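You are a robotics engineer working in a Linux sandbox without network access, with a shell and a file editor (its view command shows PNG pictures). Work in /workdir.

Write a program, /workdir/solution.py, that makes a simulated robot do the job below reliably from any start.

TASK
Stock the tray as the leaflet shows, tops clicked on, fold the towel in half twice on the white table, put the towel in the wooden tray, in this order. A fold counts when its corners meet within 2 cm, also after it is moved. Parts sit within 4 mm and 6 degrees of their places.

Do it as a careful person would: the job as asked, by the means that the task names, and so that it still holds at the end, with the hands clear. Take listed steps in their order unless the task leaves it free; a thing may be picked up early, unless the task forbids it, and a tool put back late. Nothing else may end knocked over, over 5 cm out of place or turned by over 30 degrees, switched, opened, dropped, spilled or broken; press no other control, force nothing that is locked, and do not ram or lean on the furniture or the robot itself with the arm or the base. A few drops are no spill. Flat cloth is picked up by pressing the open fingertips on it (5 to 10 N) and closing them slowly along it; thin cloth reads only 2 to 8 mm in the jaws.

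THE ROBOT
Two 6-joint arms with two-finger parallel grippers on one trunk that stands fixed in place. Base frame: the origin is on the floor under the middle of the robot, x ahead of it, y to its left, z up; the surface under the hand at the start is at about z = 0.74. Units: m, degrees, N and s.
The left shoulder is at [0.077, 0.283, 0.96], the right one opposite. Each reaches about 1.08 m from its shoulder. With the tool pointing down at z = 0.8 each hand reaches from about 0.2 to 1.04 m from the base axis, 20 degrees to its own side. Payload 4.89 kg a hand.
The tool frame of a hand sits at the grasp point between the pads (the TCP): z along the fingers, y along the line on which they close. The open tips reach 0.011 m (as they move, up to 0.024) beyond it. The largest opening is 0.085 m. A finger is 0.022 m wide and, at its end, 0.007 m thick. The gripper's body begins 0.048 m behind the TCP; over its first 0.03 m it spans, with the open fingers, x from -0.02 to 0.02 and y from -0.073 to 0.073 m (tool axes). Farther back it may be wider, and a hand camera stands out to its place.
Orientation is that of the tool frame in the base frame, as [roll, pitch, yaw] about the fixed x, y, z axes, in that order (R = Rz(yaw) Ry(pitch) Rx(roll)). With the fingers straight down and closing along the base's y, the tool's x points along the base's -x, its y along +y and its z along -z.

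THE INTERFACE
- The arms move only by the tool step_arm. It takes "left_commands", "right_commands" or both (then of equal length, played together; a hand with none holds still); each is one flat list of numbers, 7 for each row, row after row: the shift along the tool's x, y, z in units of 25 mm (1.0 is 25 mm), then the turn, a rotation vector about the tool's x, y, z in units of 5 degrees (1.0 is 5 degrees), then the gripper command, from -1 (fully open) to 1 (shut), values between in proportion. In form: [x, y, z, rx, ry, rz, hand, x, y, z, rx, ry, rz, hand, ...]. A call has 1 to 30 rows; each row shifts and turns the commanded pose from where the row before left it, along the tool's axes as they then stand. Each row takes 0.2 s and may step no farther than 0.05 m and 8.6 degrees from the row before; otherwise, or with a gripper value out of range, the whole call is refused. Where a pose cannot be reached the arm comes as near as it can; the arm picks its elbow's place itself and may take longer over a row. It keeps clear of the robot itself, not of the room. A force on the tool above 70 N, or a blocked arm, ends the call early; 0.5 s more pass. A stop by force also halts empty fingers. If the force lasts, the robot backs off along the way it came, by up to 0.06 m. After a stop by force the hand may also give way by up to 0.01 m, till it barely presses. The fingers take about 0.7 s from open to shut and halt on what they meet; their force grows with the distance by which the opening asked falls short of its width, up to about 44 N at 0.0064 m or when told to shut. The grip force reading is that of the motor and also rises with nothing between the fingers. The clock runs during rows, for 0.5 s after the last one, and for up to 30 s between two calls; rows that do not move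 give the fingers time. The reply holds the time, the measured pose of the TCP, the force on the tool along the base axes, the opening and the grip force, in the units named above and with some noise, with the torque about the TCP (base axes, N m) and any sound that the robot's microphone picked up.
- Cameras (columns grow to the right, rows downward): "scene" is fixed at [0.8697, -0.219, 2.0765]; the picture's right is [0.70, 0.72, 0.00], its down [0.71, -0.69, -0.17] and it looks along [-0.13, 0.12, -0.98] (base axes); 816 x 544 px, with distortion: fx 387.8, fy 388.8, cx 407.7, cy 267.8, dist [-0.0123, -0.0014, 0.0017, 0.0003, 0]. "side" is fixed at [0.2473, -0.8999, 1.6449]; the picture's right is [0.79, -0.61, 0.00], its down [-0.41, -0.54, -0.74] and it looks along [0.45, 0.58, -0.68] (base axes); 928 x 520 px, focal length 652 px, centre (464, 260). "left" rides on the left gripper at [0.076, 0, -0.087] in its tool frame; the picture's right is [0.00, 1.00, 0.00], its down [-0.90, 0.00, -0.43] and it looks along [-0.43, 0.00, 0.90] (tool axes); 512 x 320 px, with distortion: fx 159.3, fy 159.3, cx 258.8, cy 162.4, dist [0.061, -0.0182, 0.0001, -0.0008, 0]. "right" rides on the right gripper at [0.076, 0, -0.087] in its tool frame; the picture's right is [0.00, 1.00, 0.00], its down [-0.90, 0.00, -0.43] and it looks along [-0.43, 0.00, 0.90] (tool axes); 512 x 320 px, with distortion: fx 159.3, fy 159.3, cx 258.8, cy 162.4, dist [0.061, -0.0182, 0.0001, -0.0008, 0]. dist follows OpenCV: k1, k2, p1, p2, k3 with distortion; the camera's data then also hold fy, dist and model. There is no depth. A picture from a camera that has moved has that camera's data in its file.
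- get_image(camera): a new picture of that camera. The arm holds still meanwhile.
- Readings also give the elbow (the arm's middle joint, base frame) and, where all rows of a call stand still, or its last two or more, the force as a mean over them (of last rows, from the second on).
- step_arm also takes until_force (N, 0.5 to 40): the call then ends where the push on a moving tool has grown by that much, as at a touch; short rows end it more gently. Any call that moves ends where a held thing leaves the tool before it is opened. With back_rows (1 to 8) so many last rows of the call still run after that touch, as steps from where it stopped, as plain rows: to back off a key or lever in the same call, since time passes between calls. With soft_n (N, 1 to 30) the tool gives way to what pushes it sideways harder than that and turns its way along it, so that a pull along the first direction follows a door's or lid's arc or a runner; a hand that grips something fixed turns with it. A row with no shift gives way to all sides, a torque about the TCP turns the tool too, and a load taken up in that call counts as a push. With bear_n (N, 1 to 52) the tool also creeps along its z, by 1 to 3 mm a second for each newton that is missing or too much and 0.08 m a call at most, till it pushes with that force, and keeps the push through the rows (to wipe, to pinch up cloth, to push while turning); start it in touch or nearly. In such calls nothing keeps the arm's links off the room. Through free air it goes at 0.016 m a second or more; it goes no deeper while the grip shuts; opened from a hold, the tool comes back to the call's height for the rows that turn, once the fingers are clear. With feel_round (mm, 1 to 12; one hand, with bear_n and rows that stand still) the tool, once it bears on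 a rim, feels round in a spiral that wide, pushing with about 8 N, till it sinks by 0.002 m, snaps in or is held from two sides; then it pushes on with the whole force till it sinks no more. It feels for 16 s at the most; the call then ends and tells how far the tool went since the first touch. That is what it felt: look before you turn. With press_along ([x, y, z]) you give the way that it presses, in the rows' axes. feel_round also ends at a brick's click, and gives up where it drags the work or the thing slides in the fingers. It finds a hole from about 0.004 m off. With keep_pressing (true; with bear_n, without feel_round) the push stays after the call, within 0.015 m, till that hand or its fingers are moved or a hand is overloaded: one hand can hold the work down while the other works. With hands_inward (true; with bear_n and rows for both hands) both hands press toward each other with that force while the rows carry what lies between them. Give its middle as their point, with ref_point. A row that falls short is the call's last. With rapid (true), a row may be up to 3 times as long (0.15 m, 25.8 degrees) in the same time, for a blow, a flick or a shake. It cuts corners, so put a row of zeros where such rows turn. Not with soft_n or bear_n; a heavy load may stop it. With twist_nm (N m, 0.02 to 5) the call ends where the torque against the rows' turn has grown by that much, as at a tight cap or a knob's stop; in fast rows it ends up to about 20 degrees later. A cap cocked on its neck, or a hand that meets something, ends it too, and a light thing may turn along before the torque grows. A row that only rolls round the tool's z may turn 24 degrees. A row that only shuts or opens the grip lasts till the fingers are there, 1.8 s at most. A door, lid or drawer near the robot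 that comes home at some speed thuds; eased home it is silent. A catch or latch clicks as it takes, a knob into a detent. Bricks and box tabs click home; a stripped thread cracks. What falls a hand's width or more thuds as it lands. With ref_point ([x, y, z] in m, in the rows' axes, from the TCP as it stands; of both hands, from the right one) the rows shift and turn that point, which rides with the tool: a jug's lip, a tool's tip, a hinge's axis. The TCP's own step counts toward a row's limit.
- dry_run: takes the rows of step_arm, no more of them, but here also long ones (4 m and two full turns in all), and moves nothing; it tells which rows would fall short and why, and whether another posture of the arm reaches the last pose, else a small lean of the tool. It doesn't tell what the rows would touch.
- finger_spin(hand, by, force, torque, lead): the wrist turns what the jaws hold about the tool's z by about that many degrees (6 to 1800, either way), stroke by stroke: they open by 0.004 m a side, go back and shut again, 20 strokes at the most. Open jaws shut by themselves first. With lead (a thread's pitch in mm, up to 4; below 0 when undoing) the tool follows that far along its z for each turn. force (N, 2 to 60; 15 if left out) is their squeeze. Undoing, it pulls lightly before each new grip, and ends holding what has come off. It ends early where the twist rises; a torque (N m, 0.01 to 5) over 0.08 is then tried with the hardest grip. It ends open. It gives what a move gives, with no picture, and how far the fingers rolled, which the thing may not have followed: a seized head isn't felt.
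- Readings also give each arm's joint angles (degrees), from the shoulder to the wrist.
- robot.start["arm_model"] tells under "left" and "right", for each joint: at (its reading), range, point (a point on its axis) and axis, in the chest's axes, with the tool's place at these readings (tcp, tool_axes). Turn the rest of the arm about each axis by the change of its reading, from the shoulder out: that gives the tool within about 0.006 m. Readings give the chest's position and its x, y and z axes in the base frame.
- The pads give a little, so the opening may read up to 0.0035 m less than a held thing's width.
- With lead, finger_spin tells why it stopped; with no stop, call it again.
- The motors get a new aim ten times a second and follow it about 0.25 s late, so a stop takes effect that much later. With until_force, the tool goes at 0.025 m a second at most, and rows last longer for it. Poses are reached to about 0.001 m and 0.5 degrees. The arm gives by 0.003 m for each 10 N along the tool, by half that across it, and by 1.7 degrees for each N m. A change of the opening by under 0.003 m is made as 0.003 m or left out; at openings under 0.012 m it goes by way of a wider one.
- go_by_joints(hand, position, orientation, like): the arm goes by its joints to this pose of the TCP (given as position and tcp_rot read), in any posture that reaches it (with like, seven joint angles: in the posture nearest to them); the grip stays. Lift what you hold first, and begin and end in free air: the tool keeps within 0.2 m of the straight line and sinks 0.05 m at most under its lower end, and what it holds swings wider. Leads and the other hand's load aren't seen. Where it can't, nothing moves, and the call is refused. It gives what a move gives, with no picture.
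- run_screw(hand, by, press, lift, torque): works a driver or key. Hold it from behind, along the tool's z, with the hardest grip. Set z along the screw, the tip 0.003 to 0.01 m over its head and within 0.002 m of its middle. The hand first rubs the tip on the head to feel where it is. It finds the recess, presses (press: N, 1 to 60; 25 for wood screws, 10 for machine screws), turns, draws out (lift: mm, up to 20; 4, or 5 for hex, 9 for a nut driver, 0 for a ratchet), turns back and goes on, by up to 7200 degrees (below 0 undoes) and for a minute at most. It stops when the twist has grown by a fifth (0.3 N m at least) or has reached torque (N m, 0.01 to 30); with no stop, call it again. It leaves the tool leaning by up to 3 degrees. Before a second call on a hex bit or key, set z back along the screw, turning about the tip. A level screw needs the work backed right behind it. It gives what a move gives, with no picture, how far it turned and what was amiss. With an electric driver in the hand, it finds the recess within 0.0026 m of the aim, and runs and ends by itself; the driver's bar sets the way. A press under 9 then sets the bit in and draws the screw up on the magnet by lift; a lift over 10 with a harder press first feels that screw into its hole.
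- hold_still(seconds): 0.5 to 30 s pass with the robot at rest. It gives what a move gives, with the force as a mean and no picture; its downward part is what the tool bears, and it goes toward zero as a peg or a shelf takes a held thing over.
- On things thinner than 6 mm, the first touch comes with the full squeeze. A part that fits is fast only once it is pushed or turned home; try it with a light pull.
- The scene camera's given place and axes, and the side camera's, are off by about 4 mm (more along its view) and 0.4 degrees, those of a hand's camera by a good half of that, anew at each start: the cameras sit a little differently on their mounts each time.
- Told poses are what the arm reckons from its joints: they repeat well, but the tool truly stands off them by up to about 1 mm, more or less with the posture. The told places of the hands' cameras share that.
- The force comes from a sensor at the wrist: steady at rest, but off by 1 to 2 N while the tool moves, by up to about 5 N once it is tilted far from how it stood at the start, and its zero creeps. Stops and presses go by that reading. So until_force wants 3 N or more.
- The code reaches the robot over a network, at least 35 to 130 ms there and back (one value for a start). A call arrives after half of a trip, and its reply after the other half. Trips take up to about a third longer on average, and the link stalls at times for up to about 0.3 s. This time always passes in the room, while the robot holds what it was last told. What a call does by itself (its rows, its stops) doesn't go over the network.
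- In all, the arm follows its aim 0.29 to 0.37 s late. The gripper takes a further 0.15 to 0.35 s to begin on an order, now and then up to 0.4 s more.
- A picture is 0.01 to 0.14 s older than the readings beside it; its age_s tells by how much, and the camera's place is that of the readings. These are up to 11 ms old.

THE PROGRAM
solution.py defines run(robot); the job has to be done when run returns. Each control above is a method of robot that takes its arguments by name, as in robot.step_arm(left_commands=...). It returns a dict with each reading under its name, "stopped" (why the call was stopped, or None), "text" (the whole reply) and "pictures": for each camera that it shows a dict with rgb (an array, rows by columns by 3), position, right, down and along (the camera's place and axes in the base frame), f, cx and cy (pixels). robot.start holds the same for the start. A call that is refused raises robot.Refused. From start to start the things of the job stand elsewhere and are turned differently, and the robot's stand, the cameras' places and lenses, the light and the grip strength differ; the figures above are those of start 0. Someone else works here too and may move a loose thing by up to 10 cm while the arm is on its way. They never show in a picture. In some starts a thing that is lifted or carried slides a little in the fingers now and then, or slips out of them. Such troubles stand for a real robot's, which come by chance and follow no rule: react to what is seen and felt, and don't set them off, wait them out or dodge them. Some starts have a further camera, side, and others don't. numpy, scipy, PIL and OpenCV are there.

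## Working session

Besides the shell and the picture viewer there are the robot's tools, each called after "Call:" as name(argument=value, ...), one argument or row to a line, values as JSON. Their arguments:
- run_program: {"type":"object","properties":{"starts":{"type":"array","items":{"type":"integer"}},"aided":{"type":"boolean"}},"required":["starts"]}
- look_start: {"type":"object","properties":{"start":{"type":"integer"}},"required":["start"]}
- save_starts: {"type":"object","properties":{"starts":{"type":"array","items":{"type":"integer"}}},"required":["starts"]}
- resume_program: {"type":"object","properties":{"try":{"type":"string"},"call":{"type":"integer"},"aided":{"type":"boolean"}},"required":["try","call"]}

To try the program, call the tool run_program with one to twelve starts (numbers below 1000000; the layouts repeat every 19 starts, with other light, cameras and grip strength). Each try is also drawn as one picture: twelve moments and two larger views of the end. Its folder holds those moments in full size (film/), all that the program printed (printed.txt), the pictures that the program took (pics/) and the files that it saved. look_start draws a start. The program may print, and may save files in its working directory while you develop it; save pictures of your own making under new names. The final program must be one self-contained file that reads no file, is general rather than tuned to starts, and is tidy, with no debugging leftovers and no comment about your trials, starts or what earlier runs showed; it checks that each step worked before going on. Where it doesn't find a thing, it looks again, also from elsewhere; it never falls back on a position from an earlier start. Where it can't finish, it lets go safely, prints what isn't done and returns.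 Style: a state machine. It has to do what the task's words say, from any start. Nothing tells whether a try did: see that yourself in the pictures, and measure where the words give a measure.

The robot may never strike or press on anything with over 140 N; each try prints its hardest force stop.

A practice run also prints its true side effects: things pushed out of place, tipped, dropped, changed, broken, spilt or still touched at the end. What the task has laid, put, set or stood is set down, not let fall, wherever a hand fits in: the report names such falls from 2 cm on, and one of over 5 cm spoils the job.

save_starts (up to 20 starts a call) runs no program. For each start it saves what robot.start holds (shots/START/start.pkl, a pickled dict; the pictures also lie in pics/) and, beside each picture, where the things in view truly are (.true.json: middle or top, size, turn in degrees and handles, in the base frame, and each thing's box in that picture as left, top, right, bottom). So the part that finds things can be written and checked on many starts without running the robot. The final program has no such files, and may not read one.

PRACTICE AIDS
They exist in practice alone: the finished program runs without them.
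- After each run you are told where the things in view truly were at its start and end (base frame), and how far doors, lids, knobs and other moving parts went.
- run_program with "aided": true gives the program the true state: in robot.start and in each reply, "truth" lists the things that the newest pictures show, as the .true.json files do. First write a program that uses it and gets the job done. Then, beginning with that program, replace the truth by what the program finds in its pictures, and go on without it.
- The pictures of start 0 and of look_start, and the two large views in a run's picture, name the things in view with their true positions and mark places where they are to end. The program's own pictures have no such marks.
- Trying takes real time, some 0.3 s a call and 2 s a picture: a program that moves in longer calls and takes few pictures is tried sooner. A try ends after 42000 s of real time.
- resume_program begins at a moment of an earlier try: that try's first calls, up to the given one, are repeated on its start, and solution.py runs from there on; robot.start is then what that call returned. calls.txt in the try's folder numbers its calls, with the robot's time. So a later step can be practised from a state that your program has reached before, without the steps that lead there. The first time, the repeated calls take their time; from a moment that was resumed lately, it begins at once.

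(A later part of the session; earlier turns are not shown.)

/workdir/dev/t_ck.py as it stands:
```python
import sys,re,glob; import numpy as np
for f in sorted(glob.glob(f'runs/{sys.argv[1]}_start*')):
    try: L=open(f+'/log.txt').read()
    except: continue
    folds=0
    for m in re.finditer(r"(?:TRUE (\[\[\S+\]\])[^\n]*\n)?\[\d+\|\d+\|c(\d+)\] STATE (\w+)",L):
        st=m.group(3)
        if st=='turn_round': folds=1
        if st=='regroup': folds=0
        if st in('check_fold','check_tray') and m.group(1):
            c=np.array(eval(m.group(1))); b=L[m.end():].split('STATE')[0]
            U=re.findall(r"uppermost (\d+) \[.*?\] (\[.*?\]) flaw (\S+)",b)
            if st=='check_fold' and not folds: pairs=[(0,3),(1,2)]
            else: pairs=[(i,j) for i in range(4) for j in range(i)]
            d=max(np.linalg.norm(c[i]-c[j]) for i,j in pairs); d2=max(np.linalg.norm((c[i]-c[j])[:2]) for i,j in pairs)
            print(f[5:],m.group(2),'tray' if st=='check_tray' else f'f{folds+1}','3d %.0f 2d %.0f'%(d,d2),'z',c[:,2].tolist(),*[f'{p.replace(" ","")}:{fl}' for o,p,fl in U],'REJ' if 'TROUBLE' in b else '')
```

Call:
run_program(
  starts=[57,58,59,60,61,62,63,64,65,66,70,73],
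  aided=true,
)

```text
start 57: the program ran to its end; ended at 1751 s after 866 calls; force stops 0; side effects: none; picture: runs/028_start57/film.png
truly, at the start (base frame, m): oil cruet middle [0.553, 0.446, 0.791], turned 141.0 degrees; vinegar cruet middle [0.773, 0.436, 0.791], turned -87.0 degrees; salt shaker middle [0.511, 0.214, 0.77], turned -170.0 degrees; pepper shaker middle [0.479, 0.445, 0.77], turned 21.0 degrees; pourer middle [0.645, 0.357, 0.75], turned 96.0 degrees; pourer middle [0.764, 0.329, 0.75], turned 135.0 degrees; shaker top middle [0.839, 0.214, 0.748], turned 27.0 degrees; shaker top middle [0.73, 0.23, 0.748], turned 170.0 degrees; towel middle [0.537, 0.044, 0.761], its own corners [[0.499, -0.074, 0.744], [0.581, -0.073, 0.741], [0.578, 0.137, 0.741], [0.432, 0.096, 0.742]], 25% lying open; white table top [0.734, -0.07, 0.74], turned -90.0 degrees; wooden tray top [0.535, -0.365, 0.746], turned -90.0 degrees; wooden tray middle [0.569, -0.365, 0.753], turned -90.0 degrees; pourer holder middle [0.484, 0.345, 0.75], turned -90.0 degrees; leaflet middle [0.891, -0.38, 0.873], turned -83.0 degrees
truly, at the end (base frame, m): oil cruet middle [0.672, -0.266, 0.797], turned 156.0 degrees; vinegar cruet middle [0.672, -0.332, 0.797], turned -73.0 degrees; salt shaker middle [0.672, -0.398, 0.776], turned -171.0 degrees; pepper shaker middle [0.672, -0.464, 0.776], turned 41.0 degrees; pourer middle [0.672, -0.332, 0.862], turned -168.0 degrees; pourer middle [0.672, -0.266, 0.862], turned -173.0 degrees; shaker top middle [0.672, -0.398, 0.807], turned 40.0 degrees; shaker top middle [0.672, -0.464, 0.807], turned -171.0 degrees; towel middle [0.523, -0.359, 0.75], its own corners [[0.458, -0.257, 0.756], [0.448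, -0.256, 0.75], [0.449, -0.255, 0.752], [0.451, -0.26, 0.755]], 27% lying open; white table top [0.734, -0.07, 0.74], turned -90.0 degrees; wooden tray top [0.535, -0.365, 0.746], turned -90.0 degrees; pourer holder middle [0.484, 0.345, 0.75], turned -90.0 degrees
the top has been moved
the pepper has been moved
the corners of the fold do not meet
the towel's near edge does not lie as it should
the towel's side stays tucked in
the towel got away on its way (None)
whole job done at 1748

start 58: the program ran to its end; ended at 1763 s after 904 calls; force stops 0; side effects: class towel is still touched; picture: runs/028_start58/film.png
truly, at the start (base frame, m): oil cruet middle [0.703, 0.537, 0.791], turned 29.0 degrees; vinegar cruet middle [0.661, 0.291, 0.791], turned 114.0 degrees; salt shaker middle [0.627, 0.528, 0.77], turned 64.0 degrees; pepper shaker middle [0.926, 0.526, 0.77], turned -91.0 degrees; pourer middle [0.669, 0.357, 0.75], turned -114.0 degrees; pourer middle [0.566, 0.343, 0.75], turned 164.0 degrees; shaker top middle [0.793, 0.456, 0.748], turned 33.0 degrees; shaker top middle [0.874, 0.35, 0.748], turned -27.0 degrees; towel middle [0.723, 0.095, 0.76], its own corners [[0.738, -0.029, 0.741], [0.795, 0.055, 0.741], [0.803, 0.218, 0.741], [0.573, 0.114, 0.742]], 29% lying open; white table top [0.884, 0.03, 0.74], turned -90.0 degrees; wooden tray top [0.685, -0.265, 0.746], turned -90.0 degrees; pourer holder middle [0.634, 0.445, 0.75], turned -90.0 degrees; wooden tray middle [0.719, -0.265, 0.753], turned -90.0 degrees
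truly, at the end (base frame, m): oil cruet middle [0.821, -0.166, 0.797], turned 45.0 degrees; vinegar cruet middle [0.822, -0.232, 0.797], turned 130.0 degrees; salt shaker middle [0.823, -0.297, 0.776], turned 78.0 degrees; pepper shaker middle [0.823, -0.363, 0.776], turned -76.0 degrees; pourer middle [0.822, -0.232, 0.862], turned -168.0 degrees; pourer middle [0.821, -0.166, 0.862], turned -171.0 degrees; shaker top middle [0.823, -0.363, 0.807], turned 46.0 degrees; shaker top middle [0.823, -0.297, 0.807], turned -12.0 degrees; towel middle [0.675, 0.126, 0.743], its own corners [[0.564, -0.009, 0.741], [0.597, 0.28, 0.741], [0.583, 0.273, 0.768], [0.544, 0.002, 0.741]], 49% lying open; white table top [0.884, 0.03, 0.74], turned -90.0 degrees; wooden tray top [0.685, -0.265, 0.746], turned -90.0 degrees; pourer holder middle [0.634, 0.445, 0.75], turned -90.0 degrees; wooden tray middle [0.719, -0.265, 0.753], turned -90.0 degrees
whole job done at 900
the corners of the fold do not meet
the end of the hanging towel is out of reach
the corners of the fold do not meet
)["pictures"][camera]
                       ~~~~~~~~~~~~~~~~~~~~^^^^^^^^^^^^^^^
  File "solution.py", line 2097, in g
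    if _time.time() - _T0 > _LIMIT[0]: raise TimeoutError('dev time limit')
                                       ^^^^^^^^^^^^^^^^^^^^^^^^^^^^^^^^^^^^
TimeoutError: dev time limit

start 59: the program ran to its end; ended at 1764 s after 853 calls; force stops 0; side effects: class towel is still touched; picture: runs/028_start59/film.png
truly, at the start (base frame, m): oil cruet middle [0.555, 0.452, 0.791], turned -127.0 degrees; vinegar cruet middle [0.92, 0.374, 0.791], turned -145.0 degrees; salt shaker middle [0.588, 0.199, 0.77], turned 171.0 degrees; pepper shaker middle [0.856, 0.11, 0.77], turned -84.0 degrees; pourer middle [0.682, 0.295, 0.75], turned 122.0 degrees; pourer middle [0.499, 0.134, 0.75], turned 146.0 degrees; shaker top middle [0.757, 0.39, 0.748], turned -17.0 degrees; shaker top middle [0.907, 0.178, 0.748], turned -113.0 degrees; towel middle [0.685, 0.065, 0.76], its own corners [[0.65, -0.068, 0.741], [0.744, -0.038, 0.744], [0.811, 0.178, 0.756], [0.558, 0.149, 0.741]], 33% lying open; white table top [0.834, -0.07, 0.74], turned -90.0 degrees; wooden tray top [0.635, -0.365, 0.746], turned -90.0 degrees; pourer holder middle [0.584, 0.345, 0.75], turned -90.0 degrees; wooden tray middle [0.669, -0.365, 0.753], turned -90.0 degrees
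truly, at the end (base frame, m): oil cruet middle [0.772, -0.266, 0.797], turned -111.0 degrees; vinegar cruet middle [0.773, -0.332, 0.797], turned -130.0 degrees; salt shaker middle [0.772, -0.398, 0.776], turned 127.0 degrees; pepper shaker middle [0.772, -0.465, 0.776], turned -68.0 degrees; pourer middle [0.773, -0.332, 0.862], turned -171.0 degrees; pourer middle [0.772, -0.266, 0.862], turned -172.0 degrees; shaker top middle [0.772, -0.465, 0.807], turned -2.0 degrees; shaker top middle [0.772, -0.398, 0.807], turned -96.0 degrees; towel middle [0.789, 0.082, 0.753], its own corners [[0.758, 0.331, 0.797], [0.741, 0.178, 0.741], [0.763, -0.145, 0.741], [0.864, 0.054, 0.742]], 33% lying open; white table top [0.834, -0.07, 0.74], turned -90.0 degrees; wooden tray top [0.636, -0.365, 0.746], turned -90.0 degrees; pourer holder middle [0.584, 0.345, 0.75], turned -90.0 degrees
the towel's side stays tucked in
the towel does not slide to the table's edge
the towel got away on its way (stopped in row 15 (right hand): the held thing left the tool; the commanded pose is now the measured one)
whole job done at 1367
the towel's side stays tucked in
the towel's side stays tucked in
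the towel got away on its way (stopped in row 11 (left hand): the held thing left the tool; the commanded pose is now the measured one)
ptions))
                             ~~~~~~~~~~~~~~~~~~~^^^^^^^^^^^^^^^^^^^^^^^
  File "solution.py", line 2097, in g
    if _time.time() - _T0 > _LIMIT[0]: raise TimeoutError('dev time limit')
                                       ^^^^^^^^^^^^^^^^^^^^^^^^^^^^^^^^^^^^
TimeoutError: dev time limit

start 60: the program ran to its end; ended at 1536 s after 762 calls; force stops 0; side effects: none; picture: runs/028_start60/film.png
truly, at the start (base frame, m): oil cruet middle [0.581, 0.152, 0.791], turned 176.0 degrees; vinegar cruet middle [0.51, 0.206, 0.791], turned -77.0 degrees; salt shaker middle [0.926, 0.135, 0.77], turned -90.0 degrees; pepper shaker middle [0.507, 0.385, 0.77], turned 2.0 degrees; pourer middle [0.601, 0.436, 0.75], turned 146.0 degrees; pourer middle [0.438, 0.206, 0.75], turned -179.0 degrees; shaker top middle [0.816, 0.172, 0.748], turned 141.0 degrees; shaker top middle [0.816, 0.328, 0.748], turned 159.0 degrees; towel middle [0.581, -0.039, 0.763], its own corners [[0.563, -0.152, 0.741], [0.649, -0.088, 0.741], [0.644, 0.097, 0.769], [0.516, -0.048, 0.743]], 23% lying open; white table top [0.784, -0.12, 0.74], turned -90.0 degrees; wooden tray top [0.585, -0.415, 0.746], turned -90.0 degrees; pourer holder middle [0.534, 0.295, 0.75], turned -90.0 degrees; wooden tray middle [0.619, -0.415, 0.753], turned -90.0 degrees
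truly, at the end (base frame, m): oil cruet middle [0.722, -0.317, 0.797], turned -170.0 degrees; vinegar cruet middle [0.722, -0.383, 0.797], turned -62.0 degrees; salt shaker middle [0.722, -0.449, 0.776], turned -76.0 degrees; pepper shaker middle [0.722, -0.514, 0.776], turned 17.0 degrees; pourer middle [0.722, -0.383, 0.862], turned 172.0 degrees; pourer middle [0.722, -0.317, 0.862], turned 170.0 degrees; shaker top middle [0.722, -0.449, 0.807], turned 156.0 degrees; shaker top middle [0.722, -0.514, 0.807], turned 169.0 degrees; towel middle [0.56, -0.407, 0.751], its own corners [[0.497, -0.301, 0.749], [0.497, -0.305, 0.754], [0.497, -0.304, 0.756], [0.494, -0.3, 0.747]], 25% lying open; white table top [0.784, -0.12, 0.74], turned -90.0 degrees; wooden tray top [0.585, -0.415, 0.746], turned -90.0 degrees
the towel's side stays tucked in
the towel's side stays tucked in
whole job done at 1143
whole job done at 1533

start 61: the program ran to its end; ended at 1586 s after 833 calls; force stops 0; side effects: none; picture: runs/028_start61/film.png
truly, at the start (base frame, m): oil cruet middle [0.602, 0.477, 0.791], turned -80.0 degrees; vinegar cruet middle [0.499, 0.46, 0.791], turned 173.0 degrees; salt shaker middle [0.582, 0.262, 0.77], turned -114.0 degrees; pepper shaker middle [0.693, 0.353, 0.77], turned -42.0 degrees; pourer middle [0.856, 0.388, 0.75], turned 81.0 degrees; pourer middle [0.545, 0.171, 0.75], turned -101.0 degrees; shaker top middle [0.889, 0.302, 0.748], turned 97.0 degrees; shaker top middle [0.685, 0.443, 0.748], turned 15.0 degrees; towel middle [0.646, 0.128, 0.764], its own corners [[0.593, 0.023, 0.741], [0.687, 0.07, 0.741], [0.771, 0.225, 0.758], [0.618, 0.157, 0.778]], 24% lying open; white table top [0.784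, -0.02, 0.74], turned -90.0 degrees; wooden tray top [0.585, -0.315, 0.746], turned -90.0 degrees; pourer holder middle [0.534, 0.395, 0.75], turned -90.0 degrees; wooden tray middle [0.619, -0.315, 0.753], turned -90.0 degrees
truly, at the end (base frame, m): oil cruet middle [0.722, -0.216, 0.797], turned -69.0 degrees; vinegar cruet middle [0.722, -0.282, 0.797], turned -180.0 degrees; salt shaker middle [0.723, -0.347, 0.776], turned -114.0 degrees; pepper shaker middle [0.721, -0.414, 0.776], turned -26.0 degrees; pourer middle [0.722, -0.282, 0.862], turned -157.0 degrees; pourer middle [0.722, -0.216, 0.862], turned -170.0 degrees; shaker top middle [0.723, -0.347, 0.807], turned 116.0 degrees; shaker top middle [0.721, -0.414, 0.807], turned 32.0 degrees; towel middle [0.574, -0.313, 0.75], its own corners [[0.5, -0.211, 0.749], [0.519, -0.222, 0.758], [0.514, -0.208, 0.763], [0.5, -0.21, 0.747]], 26% lying open; white table top [0.784, -0.02, 0.74], turned -90.0 degrees; wooden tray top [0.585, -0.315, 0.746], turned -90.0 degrees; pourer holder middle [0.534, 0.395, 0.75], turned -90.0 degrees
the salt has been moved
the top has been moved
the top is not where it was
a hand did not get where it should (stopped in row 5 (left hand): the held thing left the tool; the commanded pose is now the measured one)
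whole job done at 1039
no corner of the towel could be taken
whole job done at 1583

start 62: the program ran to its end; ended at 1756 s after 870 calls; force stops 0; side effects: class towel is still touched; picture: runs/028_start62/film.png
truly, at the start (base frame, m): oil cruet middle [0.769, 0.565, 0.791], turned -82.0 degrees; vinegar cruet middle [0.589, 0.377, 0.791], turned 71.0 degrees; salt shaker middle [1.025, 0.258, 0.77], turned 67.0 degrees; pepper shaker middle [0.83, 0.358, 0.77], turned -9.0 degrees; pourer middle [0.616, 0.203, 0.75], turned -146.0 degrees; pourer middle [0.616, 0.545, 0.75], turned -176.0 degrees; shaker top middle [0.928, 0.443, 0.748], turned 96.0 degrees; shaker top middle [0.717, 0.346, 0.748], turned -67.0 degrees; towel middle [0.797, 0.125, 0.761], its own corners [[0.777, 0.0, 0.741], [0.854, 0.068, 0.741], [0.861, 0.256, 0.769], [0.767, 0.119, 0.749]], 23% lying open; white table top [0.884, 0.03, 0.74], turned -90.0 degrees; wooden tray top [0.685, -0.265, 0.746], turned -90.0 degrees; pourer holder middle [0.634, 0.445, 0.75], turned -90.0 degrees; wooden tray middle [0.719, -0.265, 0.753], turned -90.0 degrees
truly, at the end (base frame, m): oil cruet middle [0.822, -0.166, 0.797], turned -67.0 degrees; vinegar cruet middle [0.821, -0.232, 0.797], turned 87.0 degrees; salt shaker middle [0.821, -0.298, 0.776], turned 82.0 degrees; pepper shaker middle [0.821, -0.364, 0.776], turned 7.0 degrees; pourer middle [0.822, -0.166, 0.862], turned -172.0 degrees; pourer middle [0.821, -0.232, 0.862], turned -173.0 degrees; shaker top middle [0.821, -0.364, 0.807], turned 110.0 degrees; shaker top middle [0.821, -0.298, 0.807], turned -52.0 degrees; towel middle [0.813, 0.192, 0.792], its own corners [[0.797, 0.431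, 0.853], [0.717, 0.303, 0.743], [0.816, -0.056, 0.868], [0.681, 0.112, 0.741]], 38% lying open; white table top [0.884, 0.03, 0.74], turned -90.0 degrees; wooden tray top [0.685, -0.265, 0.746], turned -90.0 degrees; pourer holder middle [0.634, 0.445, 0.75], turned -90.0 degrees; wooden tray middle [0.719, -0.265, 0.753], turned -90.0 degrees; leaflet middle [1.059, -0.187, 0.873], turned -92.0 degrees
the corners of the fold do not meet
the towel got away on its way (None)
the corners of the fold do not meet
the towel's near edge does not lie as it should
)["pictures"][camera]
                       ~~~~~~~~~~~~~~~~~~~~^^^^^^^^^^^^^^^
  File "solution.py", line 2097, in g
    if _time.time() - _T0 > _LIMIT[0]: raise TimeoutError('dev time limit')
                                       ^^^^^^^^^^^^^^^^^^^^^^^^^^^^^^^^^^^^
TimeoutError: dev time limit

start 63: the program ran to its end; ended at 1648 s after 802 calls; force stops 0; side effects: class towel is still touched; picture: runs/028_start63/film.png
truly, at the start (base frame, m): oil cruet middle [0.574, 0.272, 0.791], turned -102.0 degrees; vinegar cruet middle [0.763, 0.309, 0.791], turned 92.0 degrees; salt shaker middle [0.575, 0.487, 0.77], turned -1.0 degrees; pepper shaker middle [0.941, 0.27, 0.77], turned 33.0 degrees; pourer middle [0.668, 0.205, 0.75], turned -151.0 degrees; pourer middle [0.791, 0.414, 0.75], turned -155.0 degrees; shaker top middle [0.668, 0.468, 0.748], turned -33.0 degrees; shaker top middle [1.018, 0.38, 0.748], turned -110.0 degrees; towel middle [0.771, 0.072, 0.762], its own corners [[0.727, -0.026, 0.741], [0.808, 0.023, 0.741], [0.819, 0.198, 0.778], [0.642, 0.089, 0.763]], 22% lying open; white table top [0.884, -0.02, 0.74], turned -90.0 degrees; wooden tray top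 [0.685, -0.315, 0.746], turned -90.0 degrees; pourer holder middle [0.634, 0.395, 0.75], turned -90.0 degrees; wooden tray middle [0.719, -0.315, 0.753], turned -90.0 degrees; leaflet middle [1.007, -0.29, 0.873], turned -84.0 degrees
truly, at the end (base frame, m): oil cruet middle [0.821, -0.215, 0.797], turned -87.0 degrees; vinegar cruet middle [0.821, -0.282, 0.797], turned 112.0 degrees; salt shaker middle [0.822, -0.347, 0.776], turned 20.0 degrees; pepper shaker middle [0.822, -0.414, 0.776], turned 49.0 degrees; pourer middle [0.821, -0.215, 0.862], turned -174.0 degrees; pourer middle [0.821, -0.282, 0.862], turned -167.0 degrees; shaker top middle [0.822, -0.414, 0.807], turned -14.0 degrees; shaker top middle [0.822, -0.347, 0.807], turned -91.0 degrees; towel middle [0.754, 0.167, 1.173], its own corners [[0.662, 0.183, 1.13], [0.764, 0.229, 1.105], [0.753, 0.221, 1.077], [0.731, 0.149, 1.113]], 13% lying open; white table top [0.884, -0.02, 0.74], turned -90.0 degrees; wooden tray top [0.685, -0.315, 0.746], turned -90.0 degrees
the pourer did not go into its place
whole job done at 914
no corner of the towel could be taken
the corners of the fold do not meet
the towel got away on its way (stopped in row 15 (left hand): the held thing left the tool; the commanded pose is now the measured one)
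the end of the hanging towel is out of reach
ptions))
                             ~~~~~~~~~~~~~~~~~~~^^^^^^^^^^^^^^^^^^^^^^^
  File "solution.py", line 2097, in g
    if _time.time() - _T0 > _LIMIT[0]: raise TimeoutError('dev time limit')
                                       ^^^^^^^^^^^^^^^^^^^^^^^^^^^^^^^^^^^^
TimeoutError: dev time limit

start 64: the program ran to its end; ended at 1720 s after 813 calls; force stops 0; side effects: class towel is still touched; picture: runs/028_start64/film.png
truly, at the start (base frame, m): oil cruet middle [0.682, 0.476, 0.791], turned -171.0 degrees; vinegar cruet middle [1.092, 0.124, 0.791], turned -23.0 degrees; salt shaker middle [0.679, 0.099, 0.77], turned -128.0 degrees; pepper shaker middle [0.924, 0.233, 0.77], turned -47.0 degrees; pourer middle [0.633, 0.27, 0.75], turned -118.0 degrees; pourer middle [0.767, 0.473, 0.75], turned -166.0 degrees; shaker top middle [0.748, 0.265, 0.748], turned 127.0 degrees; shaker top middle [0.915, 0.335, 0.748], turned 39.0 degrees; towel middle [0.791, 0.012, 0.762], its own corners [[0.776, -0.121, 0.741], [0.851, -0.051, 0.741], [0.875, 0.16, 0.741], [0.653, 0.069, 0.794]], 31% lying open; white table top [0.934, -0.07, 0.74], turned -90.0 degrees; wooden tray top [0.735, -0.365, 0.746], turned -90.0 degrees; wooden tray middle [0.769, -0.365, 0.753], turned -90.0 degrees; pourer holder middle [0.684, 0.345, 0.75], turned -90.0 degrees; leaflet middle [1.042, -0.387, 0.873], turned -91.0 degrees
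truly, at the end (base frame, m): oil cruet middle [0.872, -0.266, 0.797], turned -156.0 degrees; vinegar cruet middle [0.872, -0.332, 0.797], turned -9.0 degrees; salt shaker middle [0.872, -0.399, 0.776], turned -114.0 degrees; pepper shaker middle [0.872, -0.464, 0.776], turned -31.0 degrees; pourer middle [0.872, -0.266, 0.862], turned 171.0 degrees; pourer middle [0.872, -0.332, 0.862], turned 170.0 degrees; shaker top middle [0.872, -0.399, 0.807], turned 141.0 degrees; shaker top middle [0.872, -0.464, 0.807], turned 54.0 degrees; towel middle [0.842, 0.087, 0.778], its own corners [[0.879, -0.145, 0.865], [0.698, 0.011, 0.741], [0.851, 0.331, 0.85], [0.728, 0.187, 0.755]], 44% lying open; white table top [0.934, -0.07, 0.74], turned -90.0 degrees; wooden tray top [0.735, -0.365, 0.746], turned -90.0 degrees; pourer holder middle [0.684, 0.345, 0.75], turned -90.0 degrees; wooden tray middle [0.769, -0.365, 0.753], turned -90.0 degrees; leaflet middle [1.042, -0.387, 0.873], turned -91.0 degrees
whole job done at 1006
no corner of the towel could be taken
the towel's side stays tucked in
the towel got away on its way (stopped in row 16 (left hand): the held thing left the tool; the commanded pose is now the measured one)
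the corners of the fold do not meet
)["pictures"][camera]
                       ~~~~~~~~~~~~~~~~~~~~^^^^^^^^^^^^^^^
  File "solution.py", line 2097, in g
    if _time.time() - _T0 > _LIMIT[0]: raise TimeoutError('dev time limit')
                                       ^^^^^^^^^^^^^^^^^^^^^^^^^^^^^^^^^^^^
TimeoutError: dev time limit

start 65: the program ran to its end; ended at 1726 s after 816 calls; force stops 0; side effects: none; picture: runs/028_start65/film.png
truly, at the start (base frame, m): oil cruet middle [0.45, 0.249, 0.791], turned 31.0 degrees; vinegar cruet middle [0.613, 0.311, 0.791], turned -50.0 degrees; salt shaker middle [0.883, 0.236, 0.77], turned -88.0 degrees; pepper shaker middle [0.693, 0.323, 0.77], turned 93.0 degrees; pourer middle [0.456, 0.448, 0.75], turned 47.0 degrees; pourer middle [0.512, 0.279, 0.75], turned -173.0 degrees; shaker top middle [0.484, 0.517, 0.748], turned 43.0 degrees; shaker top middle [0.771, 0.418, 0.748], turned -160.0 degrees; towel middle [0.607, 0.068, 0.764], its own corners [[0.552, -0.048, 0.745], [0.65, -0.006, 0.741], [0.713, 0.191, 0.741], [0.573, 0.106, 0.773]], 25% lying open; white table top [0.734, -0.02, 0.74], turned -90.0 degrees; wooden tray top [0.535, -0.315, 0.746], turned -90.0 degrees; pourer holder middle [0.484, 0.395, 0.75], turned -90.0 degrees; wooden tray middle [0.569, -0.315, 0.753], turned -90.0 degrees; leaflet middle [0.911, -0.157, 0.873], turned -85.0 degrees
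truly, at the end (base frame, m): oil cruet middle [0.672, -0.216, 0.797], turned 45.0 degrees; vinegar cruet middle [0.671, -0.282, 0.797], turned -34.0 degrees; salt shaker middle [0.672, -0.347, 0.776], turned -73.0 degrees; pepper shaker middle [0.672, -0.414, 0.776], turned 110.0 degrees; pourer middle [0.671, -0.282, 0.862], turned 156.0 degrees; pourer middle [0.672, -0.216, 0.862], turned -173.0 degrees; shaker top middle [0.672, -0.414, 0.807], turned 63.0 degrees; shaker top middle [0.672, -0.347, 0.807], turned -141.0 degrees; towel middle [0.622, 0.116, 0.765], its own corners [[0.604, 0.076, 0.741], [0.539, 0.128, 0.748], [0.564, 0.138, 0.775], [0.617, 0.096, 0.752]], 17% lying open; white table top [0.734, -0.02, 0.74], turned -90.0 degrees; wooden tray top [0.535, -0.315, 0.746], turned -90.0 degrees; pourer holder middle [0.484, 0.395, 0.75], turned -90.0 degrees; leaflet middle [0.911, -0.157, 0.873], turned -85.0 degrees
the top has been moved
the towel's near edge does not lie as it should
the towel's near edge does not lie as it should
the corners of the fold do not meet
the corners of the fold do not meet
no corner of the towel could be taken
ptions))
                             ~~~~~~~~~~~~~~~~~~~^^^^^^^^^^^^^^^^^^^^^^^
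  File "solution.py", line 2097, in g
    if _time.time() - _T0 > _LIMIT[0]: raise TimeoutError('dev time limit')
                                       ^^^^^^^^^^^^^^^^^^^^^^^^^^^^^^^^^^^^
TimeoutError: dev time limit

start 66: the program ran to its end; ended at 1813 s after 937 calls; force stops 0; side effects: class towel is still touched; picture: runs/028_start66/film.png
truly, at the start (base frame, m): oil cruet middle [0.83, 0.337, 0.791], turned 92.0 degrees; vinegar cruet middle [0.681, 0.472, 0.791], turned 63.0 degrees; salt shaker middle [0.602, 0.474, 0.77], turned -18.0 degrees; pepper shaker middle [0.757, 0.24, 0.77], turned -92.0 degrees; pourer middle [0.646, 0.274, 0.75], turned -176.0 degrees; pourer middle [0.596, 0.224, 0.75], turned 155.0 degrees; shaker top middle [0.931, 0.206, 0.748], turned 152.0 degrees; shaker top middle [0.855, 0.427, 0.748], turned 78.0 degrees; towel middle [0.761, 0.097, 0.762], its own corners [[0.732, -0.023, 0.768], [0.805, 0.029, 0.741], [0.865, 0.2, 0.741], [0.629, 0.193, 0.742]], 28% lying open; white table top [0.884, -0.07, 0.74], turned -90.0 degrees; wooden tray top [0.685, -0.365, 0.746], turned -90.0 degrees; pourer holder middle [0.634, 0.345, 0.75], turned -90.0 degrees; wooden tray middle [0.719, -0.365, 0.753], turned -90.0 degrees
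truly, at the end (base frame, m): oil cruet middle [0.822, -0.265, 0.797], turned 112.0 degrees; vinegar cruet middle [0.822, -0.332, 0.797], turned 78.0 degrees; salt shaker middle [0.821, -0.398, 0.776], turned -7.0 degrees; pepper shaker middle [0.821, -0.465, 0.776], turned -74.0 degrees; pourer middle [0.822, -0.332, 0.862], turned 171.0 degrees; pourer middle [0.822, -0.265, 0.862], turned 170.0 degrees; shaker top middle [0.821, -0.398, 0.807], turned 167.0 degrees; shaker top middle [0.821, -0.465, 0.807], turned 108.0 degrees; towel middle [0.756, 0.114, 1.408], its own corners [[0.693, 0.023, 1.359], [0.743, 0.156, 1.218], [0.746, 0.071, 1.293], [0.726, 0.074, 1.511]], 12% lying open; white table top [0.884, -0.07, 0.74], turned -90.0 degrees; wooden tray top [0.685, -0.365, 0.746], turned -90.0 degrees
a hand did not get where it should (stopped in row 16 (right hand): the held thing left the tool; the commanded pose is now the measured one)
the corners of the fold do not meet
whole job done at 1270
the towel fell from the jaws
the towel's near edge does not lie as it should
the corners of the fold do not meet
)["pictures"][camera]
                       ~~~~~~~~~~~~~~~~~~~~^^^^^^^^^^^^^^^
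  File "solution.py", line 2097, in g
    if _time.time() - _T0 > _LIMIT[0]: raise TimeoutError('dev time limit')
                                       ^^^^^^^^^^^^^^^^^^^^^^^^^^^^^^^^^^^^
TimeoutError: dev time limit

start 70: the program ran to its end; ended at 1867 s after 934 calls; force stops 0; side effects: class towel is still touched; picture: runs/028_start70/film.png
truly, at the start (base frame, m): oil cruet middle [0.64, 0.241, 0.791], turned -150.0 degrees; vinegar cruet middle [0.511, 0.408, 0.791], turned -176.0 degrees; salt shaker middle [0.524, 0.155, 0.77], turned -132.0 degrees; pepper shaker middle [0.557, 0.476, 0.77], turned -7.0 degrees; pourer middle [0.741, 0.31, 0.75], turned -28.0 degrees; pourer middle [0.495, 0.269, 0.75], turned 141.0 degrees; shaker top middle [0.822, 0.216, 0.748], turned 176.0 degrees; shaker top middle [0.886, 0.333, 0.748], turned -61.0 degrees; towel middle [0.724, 0.015, 0.761], its own corners [[0.698, -0.106, 0.741], [0.778, -0.045, 0.741], [0.828, 0.138, 0.741], [0.634, 0.072, 0.759]], 27% lying open; white table top [0.834, -0.07, 0.74], turned -90.0 degrees; wooden tray top [0.635, -0.365, 0.746], turned -90.0 degrees; wooden tray middle [0.669, -0.365, 0.753], turned -90.0 degrees; pourer holder middle [0.584, 0.345, 0.75], turned -90.0 degrees; leaflet middle [1.005, -0.219, 0.873], turned -88.0 degrees
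truly, at the end (base frame, m): oil cruet middle [0.772, -0.263, 0.797], turned -135.0 degrees; vinegar cruet middle [0.773, -0.329, 0.797], turned -161.0 degrees; salt shaker middle [0.772, -0.396, 0.776], turned -111.0 degrees; pepper shaker middle [0.773, -0.46, 0.776], turned 11.0 degrees; pourer middle [0.773, -0.329, 0.862], turned 44.0 degrees; pourer middle [0.772, -0.263, 0.862], turned -153.0 degrees; shaker top middle [0.772, -0.396, 0.807], turned -168.0 degrees; shaker top middle [0.773, -0.46, 0.807], turned -39.0 degrees; towel middle [0.703, 0.027, 1.116], its own corners [[0.703, -0.057, 1.084], [0.676, -0.018, 1.278], [0.58, 0.054, 0.974], [0.728, 0.123, 0.934]], 11% lying open; white table top [0.834, -0.07, 0.74], turned -90.0 degrees; wooden tray top [0.636, -0.362, 0.746], turned -90.0 degrees
the pourer did not go into its place
a hand did not get where it should (stopped in row 27 (right hand): the held thing left the tool; the commanded pose is now the measured one)
the salt did not go into its place
whole job done at 1079
the corners of the fold do not meet
the towel got away on its way (stopped in row 13 (left hand): the held thing left the tool; the commanded pose is now the measured one)
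the towel's side stays tucked in
the towel got away on its way (None)
the corners of the fold do not meet
ptions))
                             ~~~~~~~~~~~~~~~~~~~^^^^^^^^^^^^^^^^^^^^^^^
  File "solution.py", line 2097, in g
    if _time.time() - _T0 > _LIMIT[0]: raise TimeoutError('dev time limit')
                                       ^^^^^^^^^^^^^^^^^^^^^^^^^^^^^^^^^^^^
TimeoutError: dev time limit

start 73: the program ran to its end; ended at 1829 s after 946 calls; force stops 0; side effects: class towel is still touched; picture: runs/028_start73/film.png
truly, at the start (base frame, m): oil cruet middle [0.748, 0.56, 0.791], turned 86.0 degrees; vinegar cruet middle [0.526, 0.355, 0.791], turned 101.0 degrees; salt shaker middle [0.526, 0.568, 0.77], turned 89.0 degrees; pepper shaker middle [0.605, 0.327, 0.77], turned -76.0 degrees; pourer middle [0.877, 0.504, 0.75], turned 82.0 degrees; pourer middle [0.773, 0.496, 0.75], turned 46.0 degrees; shaker top middle [0.75, 0.41, 0.748], turned 46.0 degrees; shaker top middle [0.946, 0.284, 0.748], turned 146.0 degrees; towel middle [0.642, 0.19, 0.765], its own corners [[0.61, 0.079, 0.741], [0.689, 0.14, 0.741], [0.734, 0.279, 0.741], [0.508, 0.254, 0.742]], 27% lying open; white table top [0.784, 0.03, 0.74], turned -90.0 degrees; wooden tray top [0.585, -0.265, 0.746], turned -90.0 degrees; wooden tray middle [0.619, -0.265, 0.753], turned -90.0 degrees; pourer holder middle [0.534, 0.445, 0.75], turned -90.0 degrees; leaflet middle [0.954, -0.21, 0.873], turned -87.0 degrees
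truly, at the end (base frame, m): oil cruet middle [0.721, -0.166, 0.797], turned 101.0 degrees; vinegar cruet middle [0.72, -0.232, 0.797], turned 113.0 degrees; salt shaker middle [0.722, -0.298, 0.776], turned 99.0 degrees; pepper shaker middle [0.722, -0.364, 0.776], turned -62.0 degrees; pourer middle [0.721, -0.166, 0.862], turned -172.0 degrees; pourer middle [0.72, -0.232, 0.862], turned 46.0 degrees; shaker top middle [0.722, -0.364, 0.807], turned 64.0 degrees; shaker top middle [0.722, -0.298, 0.807], turned 161.0 degrees; towel middle [0.536, 0.101, 1.033], its own corners [[0.582, 0.022, 0.8], [0.469, 0.232, 0.851], [0.535, 0.146, 1.243], [0.527, 0.002, 1.221]], 11% lying open; white table top [0.784, 0.03, 0.74], turned -90.0 degrees; wooden tray top [0.585, -0.265, 0.746], turned -90.0 degrees
a hand did not get where it should (stopped in row 6 (right hand): the held thing left the tool; the commanded pose is now the measured one)
a hand did not get where it should (stopped in row 14 (right hand): the held thing left the tool; the commanded pose is now the measured one)
a hand did not get where it should (stopped in row 4 (right hand): the held thing left the tool; the commanded pose is now the measured one)
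the towel got away on its way (None)
the hands do not hold a short edge of the towel
whole job done at 1283
the towel's side stays tucked in
the towel got away on its way (stopped in row 21 (right hand): the held thing left the tool; the commanded pose is now the measured one)
the corners of the fold do not meet
ptions))
                             ~~~~~~~~~~~~~~~~~~~^^^^^^^^^^^^^^^^^^^^^^^
  File "solution.py", line 2097, in g
    if _time.time() - _T0 > _LIMIT[0]: raise TimeoutError('dev time limit')
                                       ^^^^^^^^^^^^^^^^^^^^^^^^^^^^^^^^^^^^
TimeoutError: dev time limit
```

```bash
cd /workdir; python dev/flow.py 028 | sed -E 's/(![a-z]+)( \1)+/\1/g' | cut -c1-700; python dev/t_ck2.py 028 | sed 's/np.int64//g; s/np.float64//g' | sort -k3,3 -s; python dev/t_ck.py 028 | grep tray
```

```text
start57  G311 htsht D350 F356 S366 L376 E380 O398 FOLD405 ck !meet | G418 htshtshtsht D485 F491 S501 L511 E515 E535 E555 E575 !edge | G579 htsht D616 F622 S632 !tuck |ht D667 F673 S683 !away |ht D710 F716 S726 L746 E750 O775 FOLD782 ck TURN794 E799 O817 FOLD824 ck E836 STOW854 ct860 FIN864 
start58  G300 htsht D338 F344 S354 L364 E368 O392 FOLD399 ck TURN411 E416 O433 FOLD440 ck E452 STOW469 ct475 | G479 ht D501 sht D520 F526 S536 L546 E550 O574 FOLD581 ck !meet | G594 htsht!reach | G635 htsht D672 sht D691 F697 S707 L717 E721 O738 FOLD745 ck !meet | G758 htshtshtsht D825 F831 S841 L861 E865 O889 FOLD896 
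start59  G287 htsht D324 sht D343 F349 S359 !tuck |ht D394 F400 S410 L420 E424 O448 L456 E460 !slide | G492 hts!away |htsht D544 F550 S560 L570 E574 O598 FOLD605 ck TURN617 E622 O639 FOLD646 ck E658 STOW675 ct681 | G685 htsht D722 F728 S738 !tuck |ht D773 F779 S789 !tuck |ht D824 !away |ht D839 F845 
start60  G278 httsht D331 F337 S347 !tuck |ht D382 F388 S398 !tuck |ht D433 F439 S449 L459 E463 O480 FOLD487 ck TURN499 E504 O521 FOLD528 ck E540 STOW557 ct563 | G567 htshtsht D619 F625 S635 L645 E649 O673 FOLD680 ck TURN692 E697 O714 FOLD721 ck E733 STOW750 ct756 FIN760 
start61  G362 htshtsht D416 F422 S432 L452 E456 O480 FOLD487 ck TURN499 E504 O521 FOLD528 ck E540 STOW557 ct563 | G567 htshtshtshtshtsht!nocorner | G660 htsht D697 F703 S713 L723 E727 O744 FOLD751 ck TURN763 E768 O785 FOLD792 ck E804 STOW821 ct827 FIN831 
start62  G278 htsht D317 F323 S338 L348 E352 O376 L384 E388 O405 FOLD412 ck TURN424 E429 O446 FOLD453 ck !meet | G466 htshtshtsht D534 F540 S550 L560 E564 O588 FOLD595 !away |ht D615 F621 S631 L641 E645 O662 FOLD669 ck !meet | G682 htshtshtsht D749 F755 S765 L775 E779 E805 E824 !edge | G828 htsht D865 
start63  G291 htsht D330 F336 S346 L356 E360 O377 FOLD384 ck TURN396 E401 O418 FOLD425 ck E437 STOW454 ct460 | G464 htshtshtshtshtsht!nocorner | G556 htttsht D617 F623 S633 L653 E657 O681 FOLD688 ck !meet | G701 hts!away |htt!reach | G749 httts
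start64  G312 htsht D350 F356 S366 L386 E390 O407 FOLD414 ck TURN426 E431 O448 FOLD455 ck E467 STOW484 ct490 | G494 htshtshtshttt!nocorner | G586 htsht D623 F629 S639 !tuck |ht D674 !away |htsht D704 F710 S720 L730 E734 O751 FOLD758 ck !meet | G771 htsht D808 
start65  G303 htshtshtsht D371 F377 S387 L397 E401 E422 !edge | G426 htsht D464 F470 S485 L495 E499 !edge | G503 htsht D541 F547 S557 L567 E571 O590 FOLD597 ck !meet | G610 htsht D647 F653 S663 L673 E677 O703 FOLD710 ck !meet | G723 htshtshtshtshtsht!nocorner | G816 
start66  G329 htsht D366 F372 S382 L402 E406 O430 L438 E442 O466 FOLD473 ck !meet | G486 htsht D523 F529 S539 L549 E553 O584 FOLD591 ck TURN603 E608 O625 FOLD632 ck E644 STOW661 ct667 | G671 h!fell | G682 htsht D719 F725 S735 L755 E759 E785 !edge | G789 htsht D827 F833 S843 L853 E857 O881 FOLD888 ck !meet | G901 htsht
start70  G371 htshtshtsht D438 F444 S454 L464 E468 O485 FOLD492 ck TURN504 E509 O526 FOLD533 ck E545 STOW562 ct568 | G572 htsht D609 F615 S625 L635 E639 O656 FOLD663 ck !meet | G676 htsht D713 F719 S729 !away |ht D744 F750 S760 !tuck |ht D795 !away |ht D812 F818 S828 L838 E842 O859 FOLD866 ck !meet | G879 htshtshtsh
start73  G429 htsht D468 F474 S489 !away |ht D506 F512 S522 !short |ht D550 F556 S566 L576 E580 O606 FOLD613 ck TURN625 E630 O648 FOLD655 ck E667 STOW685 ct691 | G695 htshtsht D747 F753 S763 !tuck |ht D798 !away |ht D813 F819 S829 L839 E843 O862 FOLD869 ck !meet | G882 htsht D920 F926 S936 
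028_start57 414 f1 3d 22 2d 8 est [[-2, -1], [3, 4]] flaw ['156', '0'] underflaw [(0), (0)] beyond [32, 32] [33, -36]
028_start57 791 f1 3d 5 2d 5 est [[1, 2], [-2, -1]] flaw ['0', '0'] underflaw [(0), (0)] beyond [22, 26] [30, -38]
028_start58 408 f1 3d 4 2d 4 est [[3, 6], [-1, -1]] flaw ['0', '0'] underflaw [(0), (0)] beyond [20, 21] [29, -38]
028_start58 590 f1 3d 34 2d 9 est [[-27, -8], [4, -3]] flaw ['0', '0'] underflaw [(0), (0)] beyond [34, 34] [35, -30]
028_start58 754 f1 3d 21 2d 14 est [[8, 0], [3, -3]] flaw ['131', '19'] underflaw [(0), (0)] beyond [34, 35] [34, -27]
028_start59 614 f1 3d 13 2d 8 est [[-1, 1], [3, -6]] flaw ['0', '0'] underflaw [(0), (0)] beyond [31, 36] [35, -21]
028_start60 496 f1 3d 4 2d 3 est [[0, 2], [3, 0]] flaw ['0', '0'] underflaw [(0), (0)] beyond [25, 24] [32, -37]
028_start60 689 f1 3d 4 2d 4 est [[6, 0], [0, -1]] flaw ['0', '0'] underflaw [(0), (0)] beyond [34, 27] [31, -35]
028_start61 496 f1 3d 7 2d 6 est [[-2, -1], [4, -2]] flaw ['0', '0'] underflaw [(0), (0)] beyond [33, 35] [34, -29]
028_start61 760 f1 3d 12 2d 10 est [[2, 1], [0, 1]] flaw ['0', '0'] underflaw [(0), (0)] beyond [33, 29] [30, -33]
028_start62 421 f1 3d 10 2d 10 est [[4, -1], [2, -2]] flaw ['13', '0'] underflaw [(0), (0)] beyond [31, 31] [31, -28]
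028_start62 678 f1 3d 33 2d 32 est [[30, 7], [-5, 9]] flaw ['inf', 'inf'] underflaw [(0), (0)] beyond [34, 15] [28, -34]
028_start63 393 f1 3d 4 2d 4 est [[5, 1], [-1, -3]] flaw ['0', '0'] underflaw [(0), (0)] beyond [18, 17] [32, -35]
028_start63 697 f1 3d 7 2d 7 est [[20, 4], [-2, 0]] flaw ['59', '0'] underflaw [(0), (0)] beyond [37, 26] [29, -35]
028_start64 423 f1 3d 14 2d 7 est [[0, 1], [5, -1]] flaw ['0', '0'] underflaw [(0), (0)] beyond [23, 32] [32, -31]
028_start64 767 f1 3d 20 2d 20 est [[8, 6], [-17, 6]] flaw ['3', '357'] underflaw [(0), (22)] beyond [35, 35] [29, -31]
028_start65 606 f1 3d 32 2d 28 est [[-21, -3], [-1, -5]] flaw ['511', '0'] underflaw [(0), (0)] beyond [17, 35] [24, -33]
028_start65 719 f1 3d 16 2d 14 est [[-2, 2], [-3, 1]] flaw ['0', '365'] underflaw [(0), (0)] beyond [34, 23] [32, -28]
028_start66 482 f1 3d 36 2d 18 est [[0, 3], [-33, 10]] flaw ['11', '34'] underflaw [(0), (0)] beyond [36, 24] [32, -34]
028_start66 600 f1 3d 6 2d 6 est [[-3, 0], [6, 0]] flaw ['0', '0'] underflaw [(0), (0)] beyond [32, 37] [33, -30]
028_start66 897 f1 3d 6 2d 4 est [[2, -2], [30, 2]] flaw ['0', '217'] underflaw [(0), (0)] beyond [36, 33] [30, -30]
028_start70 501 f1 3d 22 2d 17 est [[3, 3], [3, -1]] flaw ['0', '22'] underflaw [(0), (0)] beyond [33, 34] [34, -37]
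028_start70 672 f1 3d 16 2d 10 est [[-5, 20], [4, -2]] flaw ['733', '8'] underflaw [(0), (0)] beyond [34, 34] [33, -29]
028_start70 875 f1 3d 41 2d 36 est [[4, -4], [15, 2]] flaw ['0', '10'] underflaw [(0), (0)] beyond [34, 33] [31, -23]
028_start73 622 f1 3d 10 2d 3 est [[3, 2], [3, -1]] flaw ['0', '0'] underflaw [(0), (0)] beyond [34, 32] [31, -31]
028_start73 878 f1 3d 66 2d 64 est [[-14, -8], [-33, 5]] flaw ['inf', '416'] underflaw [(0), (0)] beyond [18, 25] [27, -28]
028_start57 833 f2 3d 10 2d 8 est [[2, 0], [3, -2]] flaw ['0', '0'] underflaw [(0.0), (0.0)] beyond [37, 34] [38, -22]
028_start58 449 f2 3d 6 2d 6 est [[3, 2], [-2, -1]] flaw ['8', '0'] underflaw [(0.0), (0.0)] beyond [39, 36] [33, -19]
028_start59 655 f2 3d 13 2d 7 est [[1, 0], [-1, 3]] flaw ['7', '0'] underflaw [(0.2), (12.2)] beyond [35, 37] [28, -19]
028_start60 537 f2 3d 9 2d 6 est [[5, 1], [4, 3]] flaw ['1', '0'] underflaw [(0.0), (0.0)] beyond [38, 29] [36, -22]
028_start60 730 f2 3d 8 2d 5 est [[1, -1], [3, -1]] flaw ['0', '0'] underflaw [(3.6), (0.0)] beyond [35, 33] [36, -22]
028_start61 537 f2 3d 9 2d 5 est [[0, 2], [-2, 4]] flaw ['0', '0'] underflaw [(1.4), (6.0)] beyond [35, 35] [27, -22]
028_start61 801 f2 3d 23 2d 20 est [[6, 2], [2, 4]] flaw ['2', '0'] underflaw [(0.2), (0.0)] beyond [38, 33] [34, -24]
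028_start62 462 f2 3d 12 2d 12 est [[-1, -1], [2, -3]] flaw ['85', '0'] underflaw [(0.0), (0.0)] beyond [34, 39] [31, -18]
028_start63 434 f2 3d 6 2d 5 est [[2, 1], [1, 2]] flaw ['0', '0'] underflaw [(0.0), (0.0)] beyond [36, 33] [35, -18]
028_start64 464 f2 3d 30 2d 24 est [[5, 3], [6, -3]] flaw ['0', '0'] underflaw [(0.0), (0.0)] beyond [38, 34] [38, -15]
028_start66 641 f2 3d 9 2d 7 est [[1, 0], [1, 4]] flaw ['0', '7'] underflaw [(0.0), (1.6)] beyond [34, 35] [34, -27]
028_start70 542 f2 3d 26 2d 19 est [[0, -3], [4, 2]] flaw ['50', '0'] underflaw [(34.8), (45.2)] beyond [38, 39] [35, -24]
028_start73 664 f2 3d 25 2d 19 est [[6, 2], [2, 4]] flaw ['14', '0'] underflaw [(0.0), (0.0)] beyond [36, 28] [37, -26]
028_start57 860 tray 3d 6 2d 6 z [30, 29, 31, 31] [31,59]:0 [59,41]:1 
028_start58 475 tray 3d 8 2d 8 z [13, 9, 11, 12] [31,58]:0 [59,42]:1 
028_start59 681 tray 3d 18 2d 9 z [7, 23, 10, 10] [33,41]:0 [40,41]:0 
028_start60 563 tray 3d 13 2d 10 z [9, 13, 15, 7] [18,41]:0 [40,58]:0 
028_start60 756 tray 3d 9 2d 6 z [27, 32, 34, 26] [16,42]:0 [40,60]:0 
028_start61 563 tray 3d 11 2d 8 z [7, 16, 10, 8] [35,40]:0 [41,40]:0 
028_start61 827 tray 3d 24 2d 23 z [25, 20, 28, 24] [17,42]:0 [40,58]:0 
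028_start63 460 tray 3d 11 2d 10 z [14, 10, 11, 12] [33,58]:0 [57,41]:0 
028_start64 490 tray 3d 31 2d 30 z [31, 31, 27, 31] [20,58]:0 [59,57]:0 
028_start66 667 tray 3d 14 2d 10 z [25, 35, 28, 26] [35,40]:36 [39,38]:0 
028_start70 568 tray 3d 19 2d 13 z [21, 36, 24, 22] [33,40]:12 [41,40]:0 
028_start73 691 tray 3d 29 2d 23 z [7, 24, 12, 9] [32,41]:0 [41,40]:0 
```

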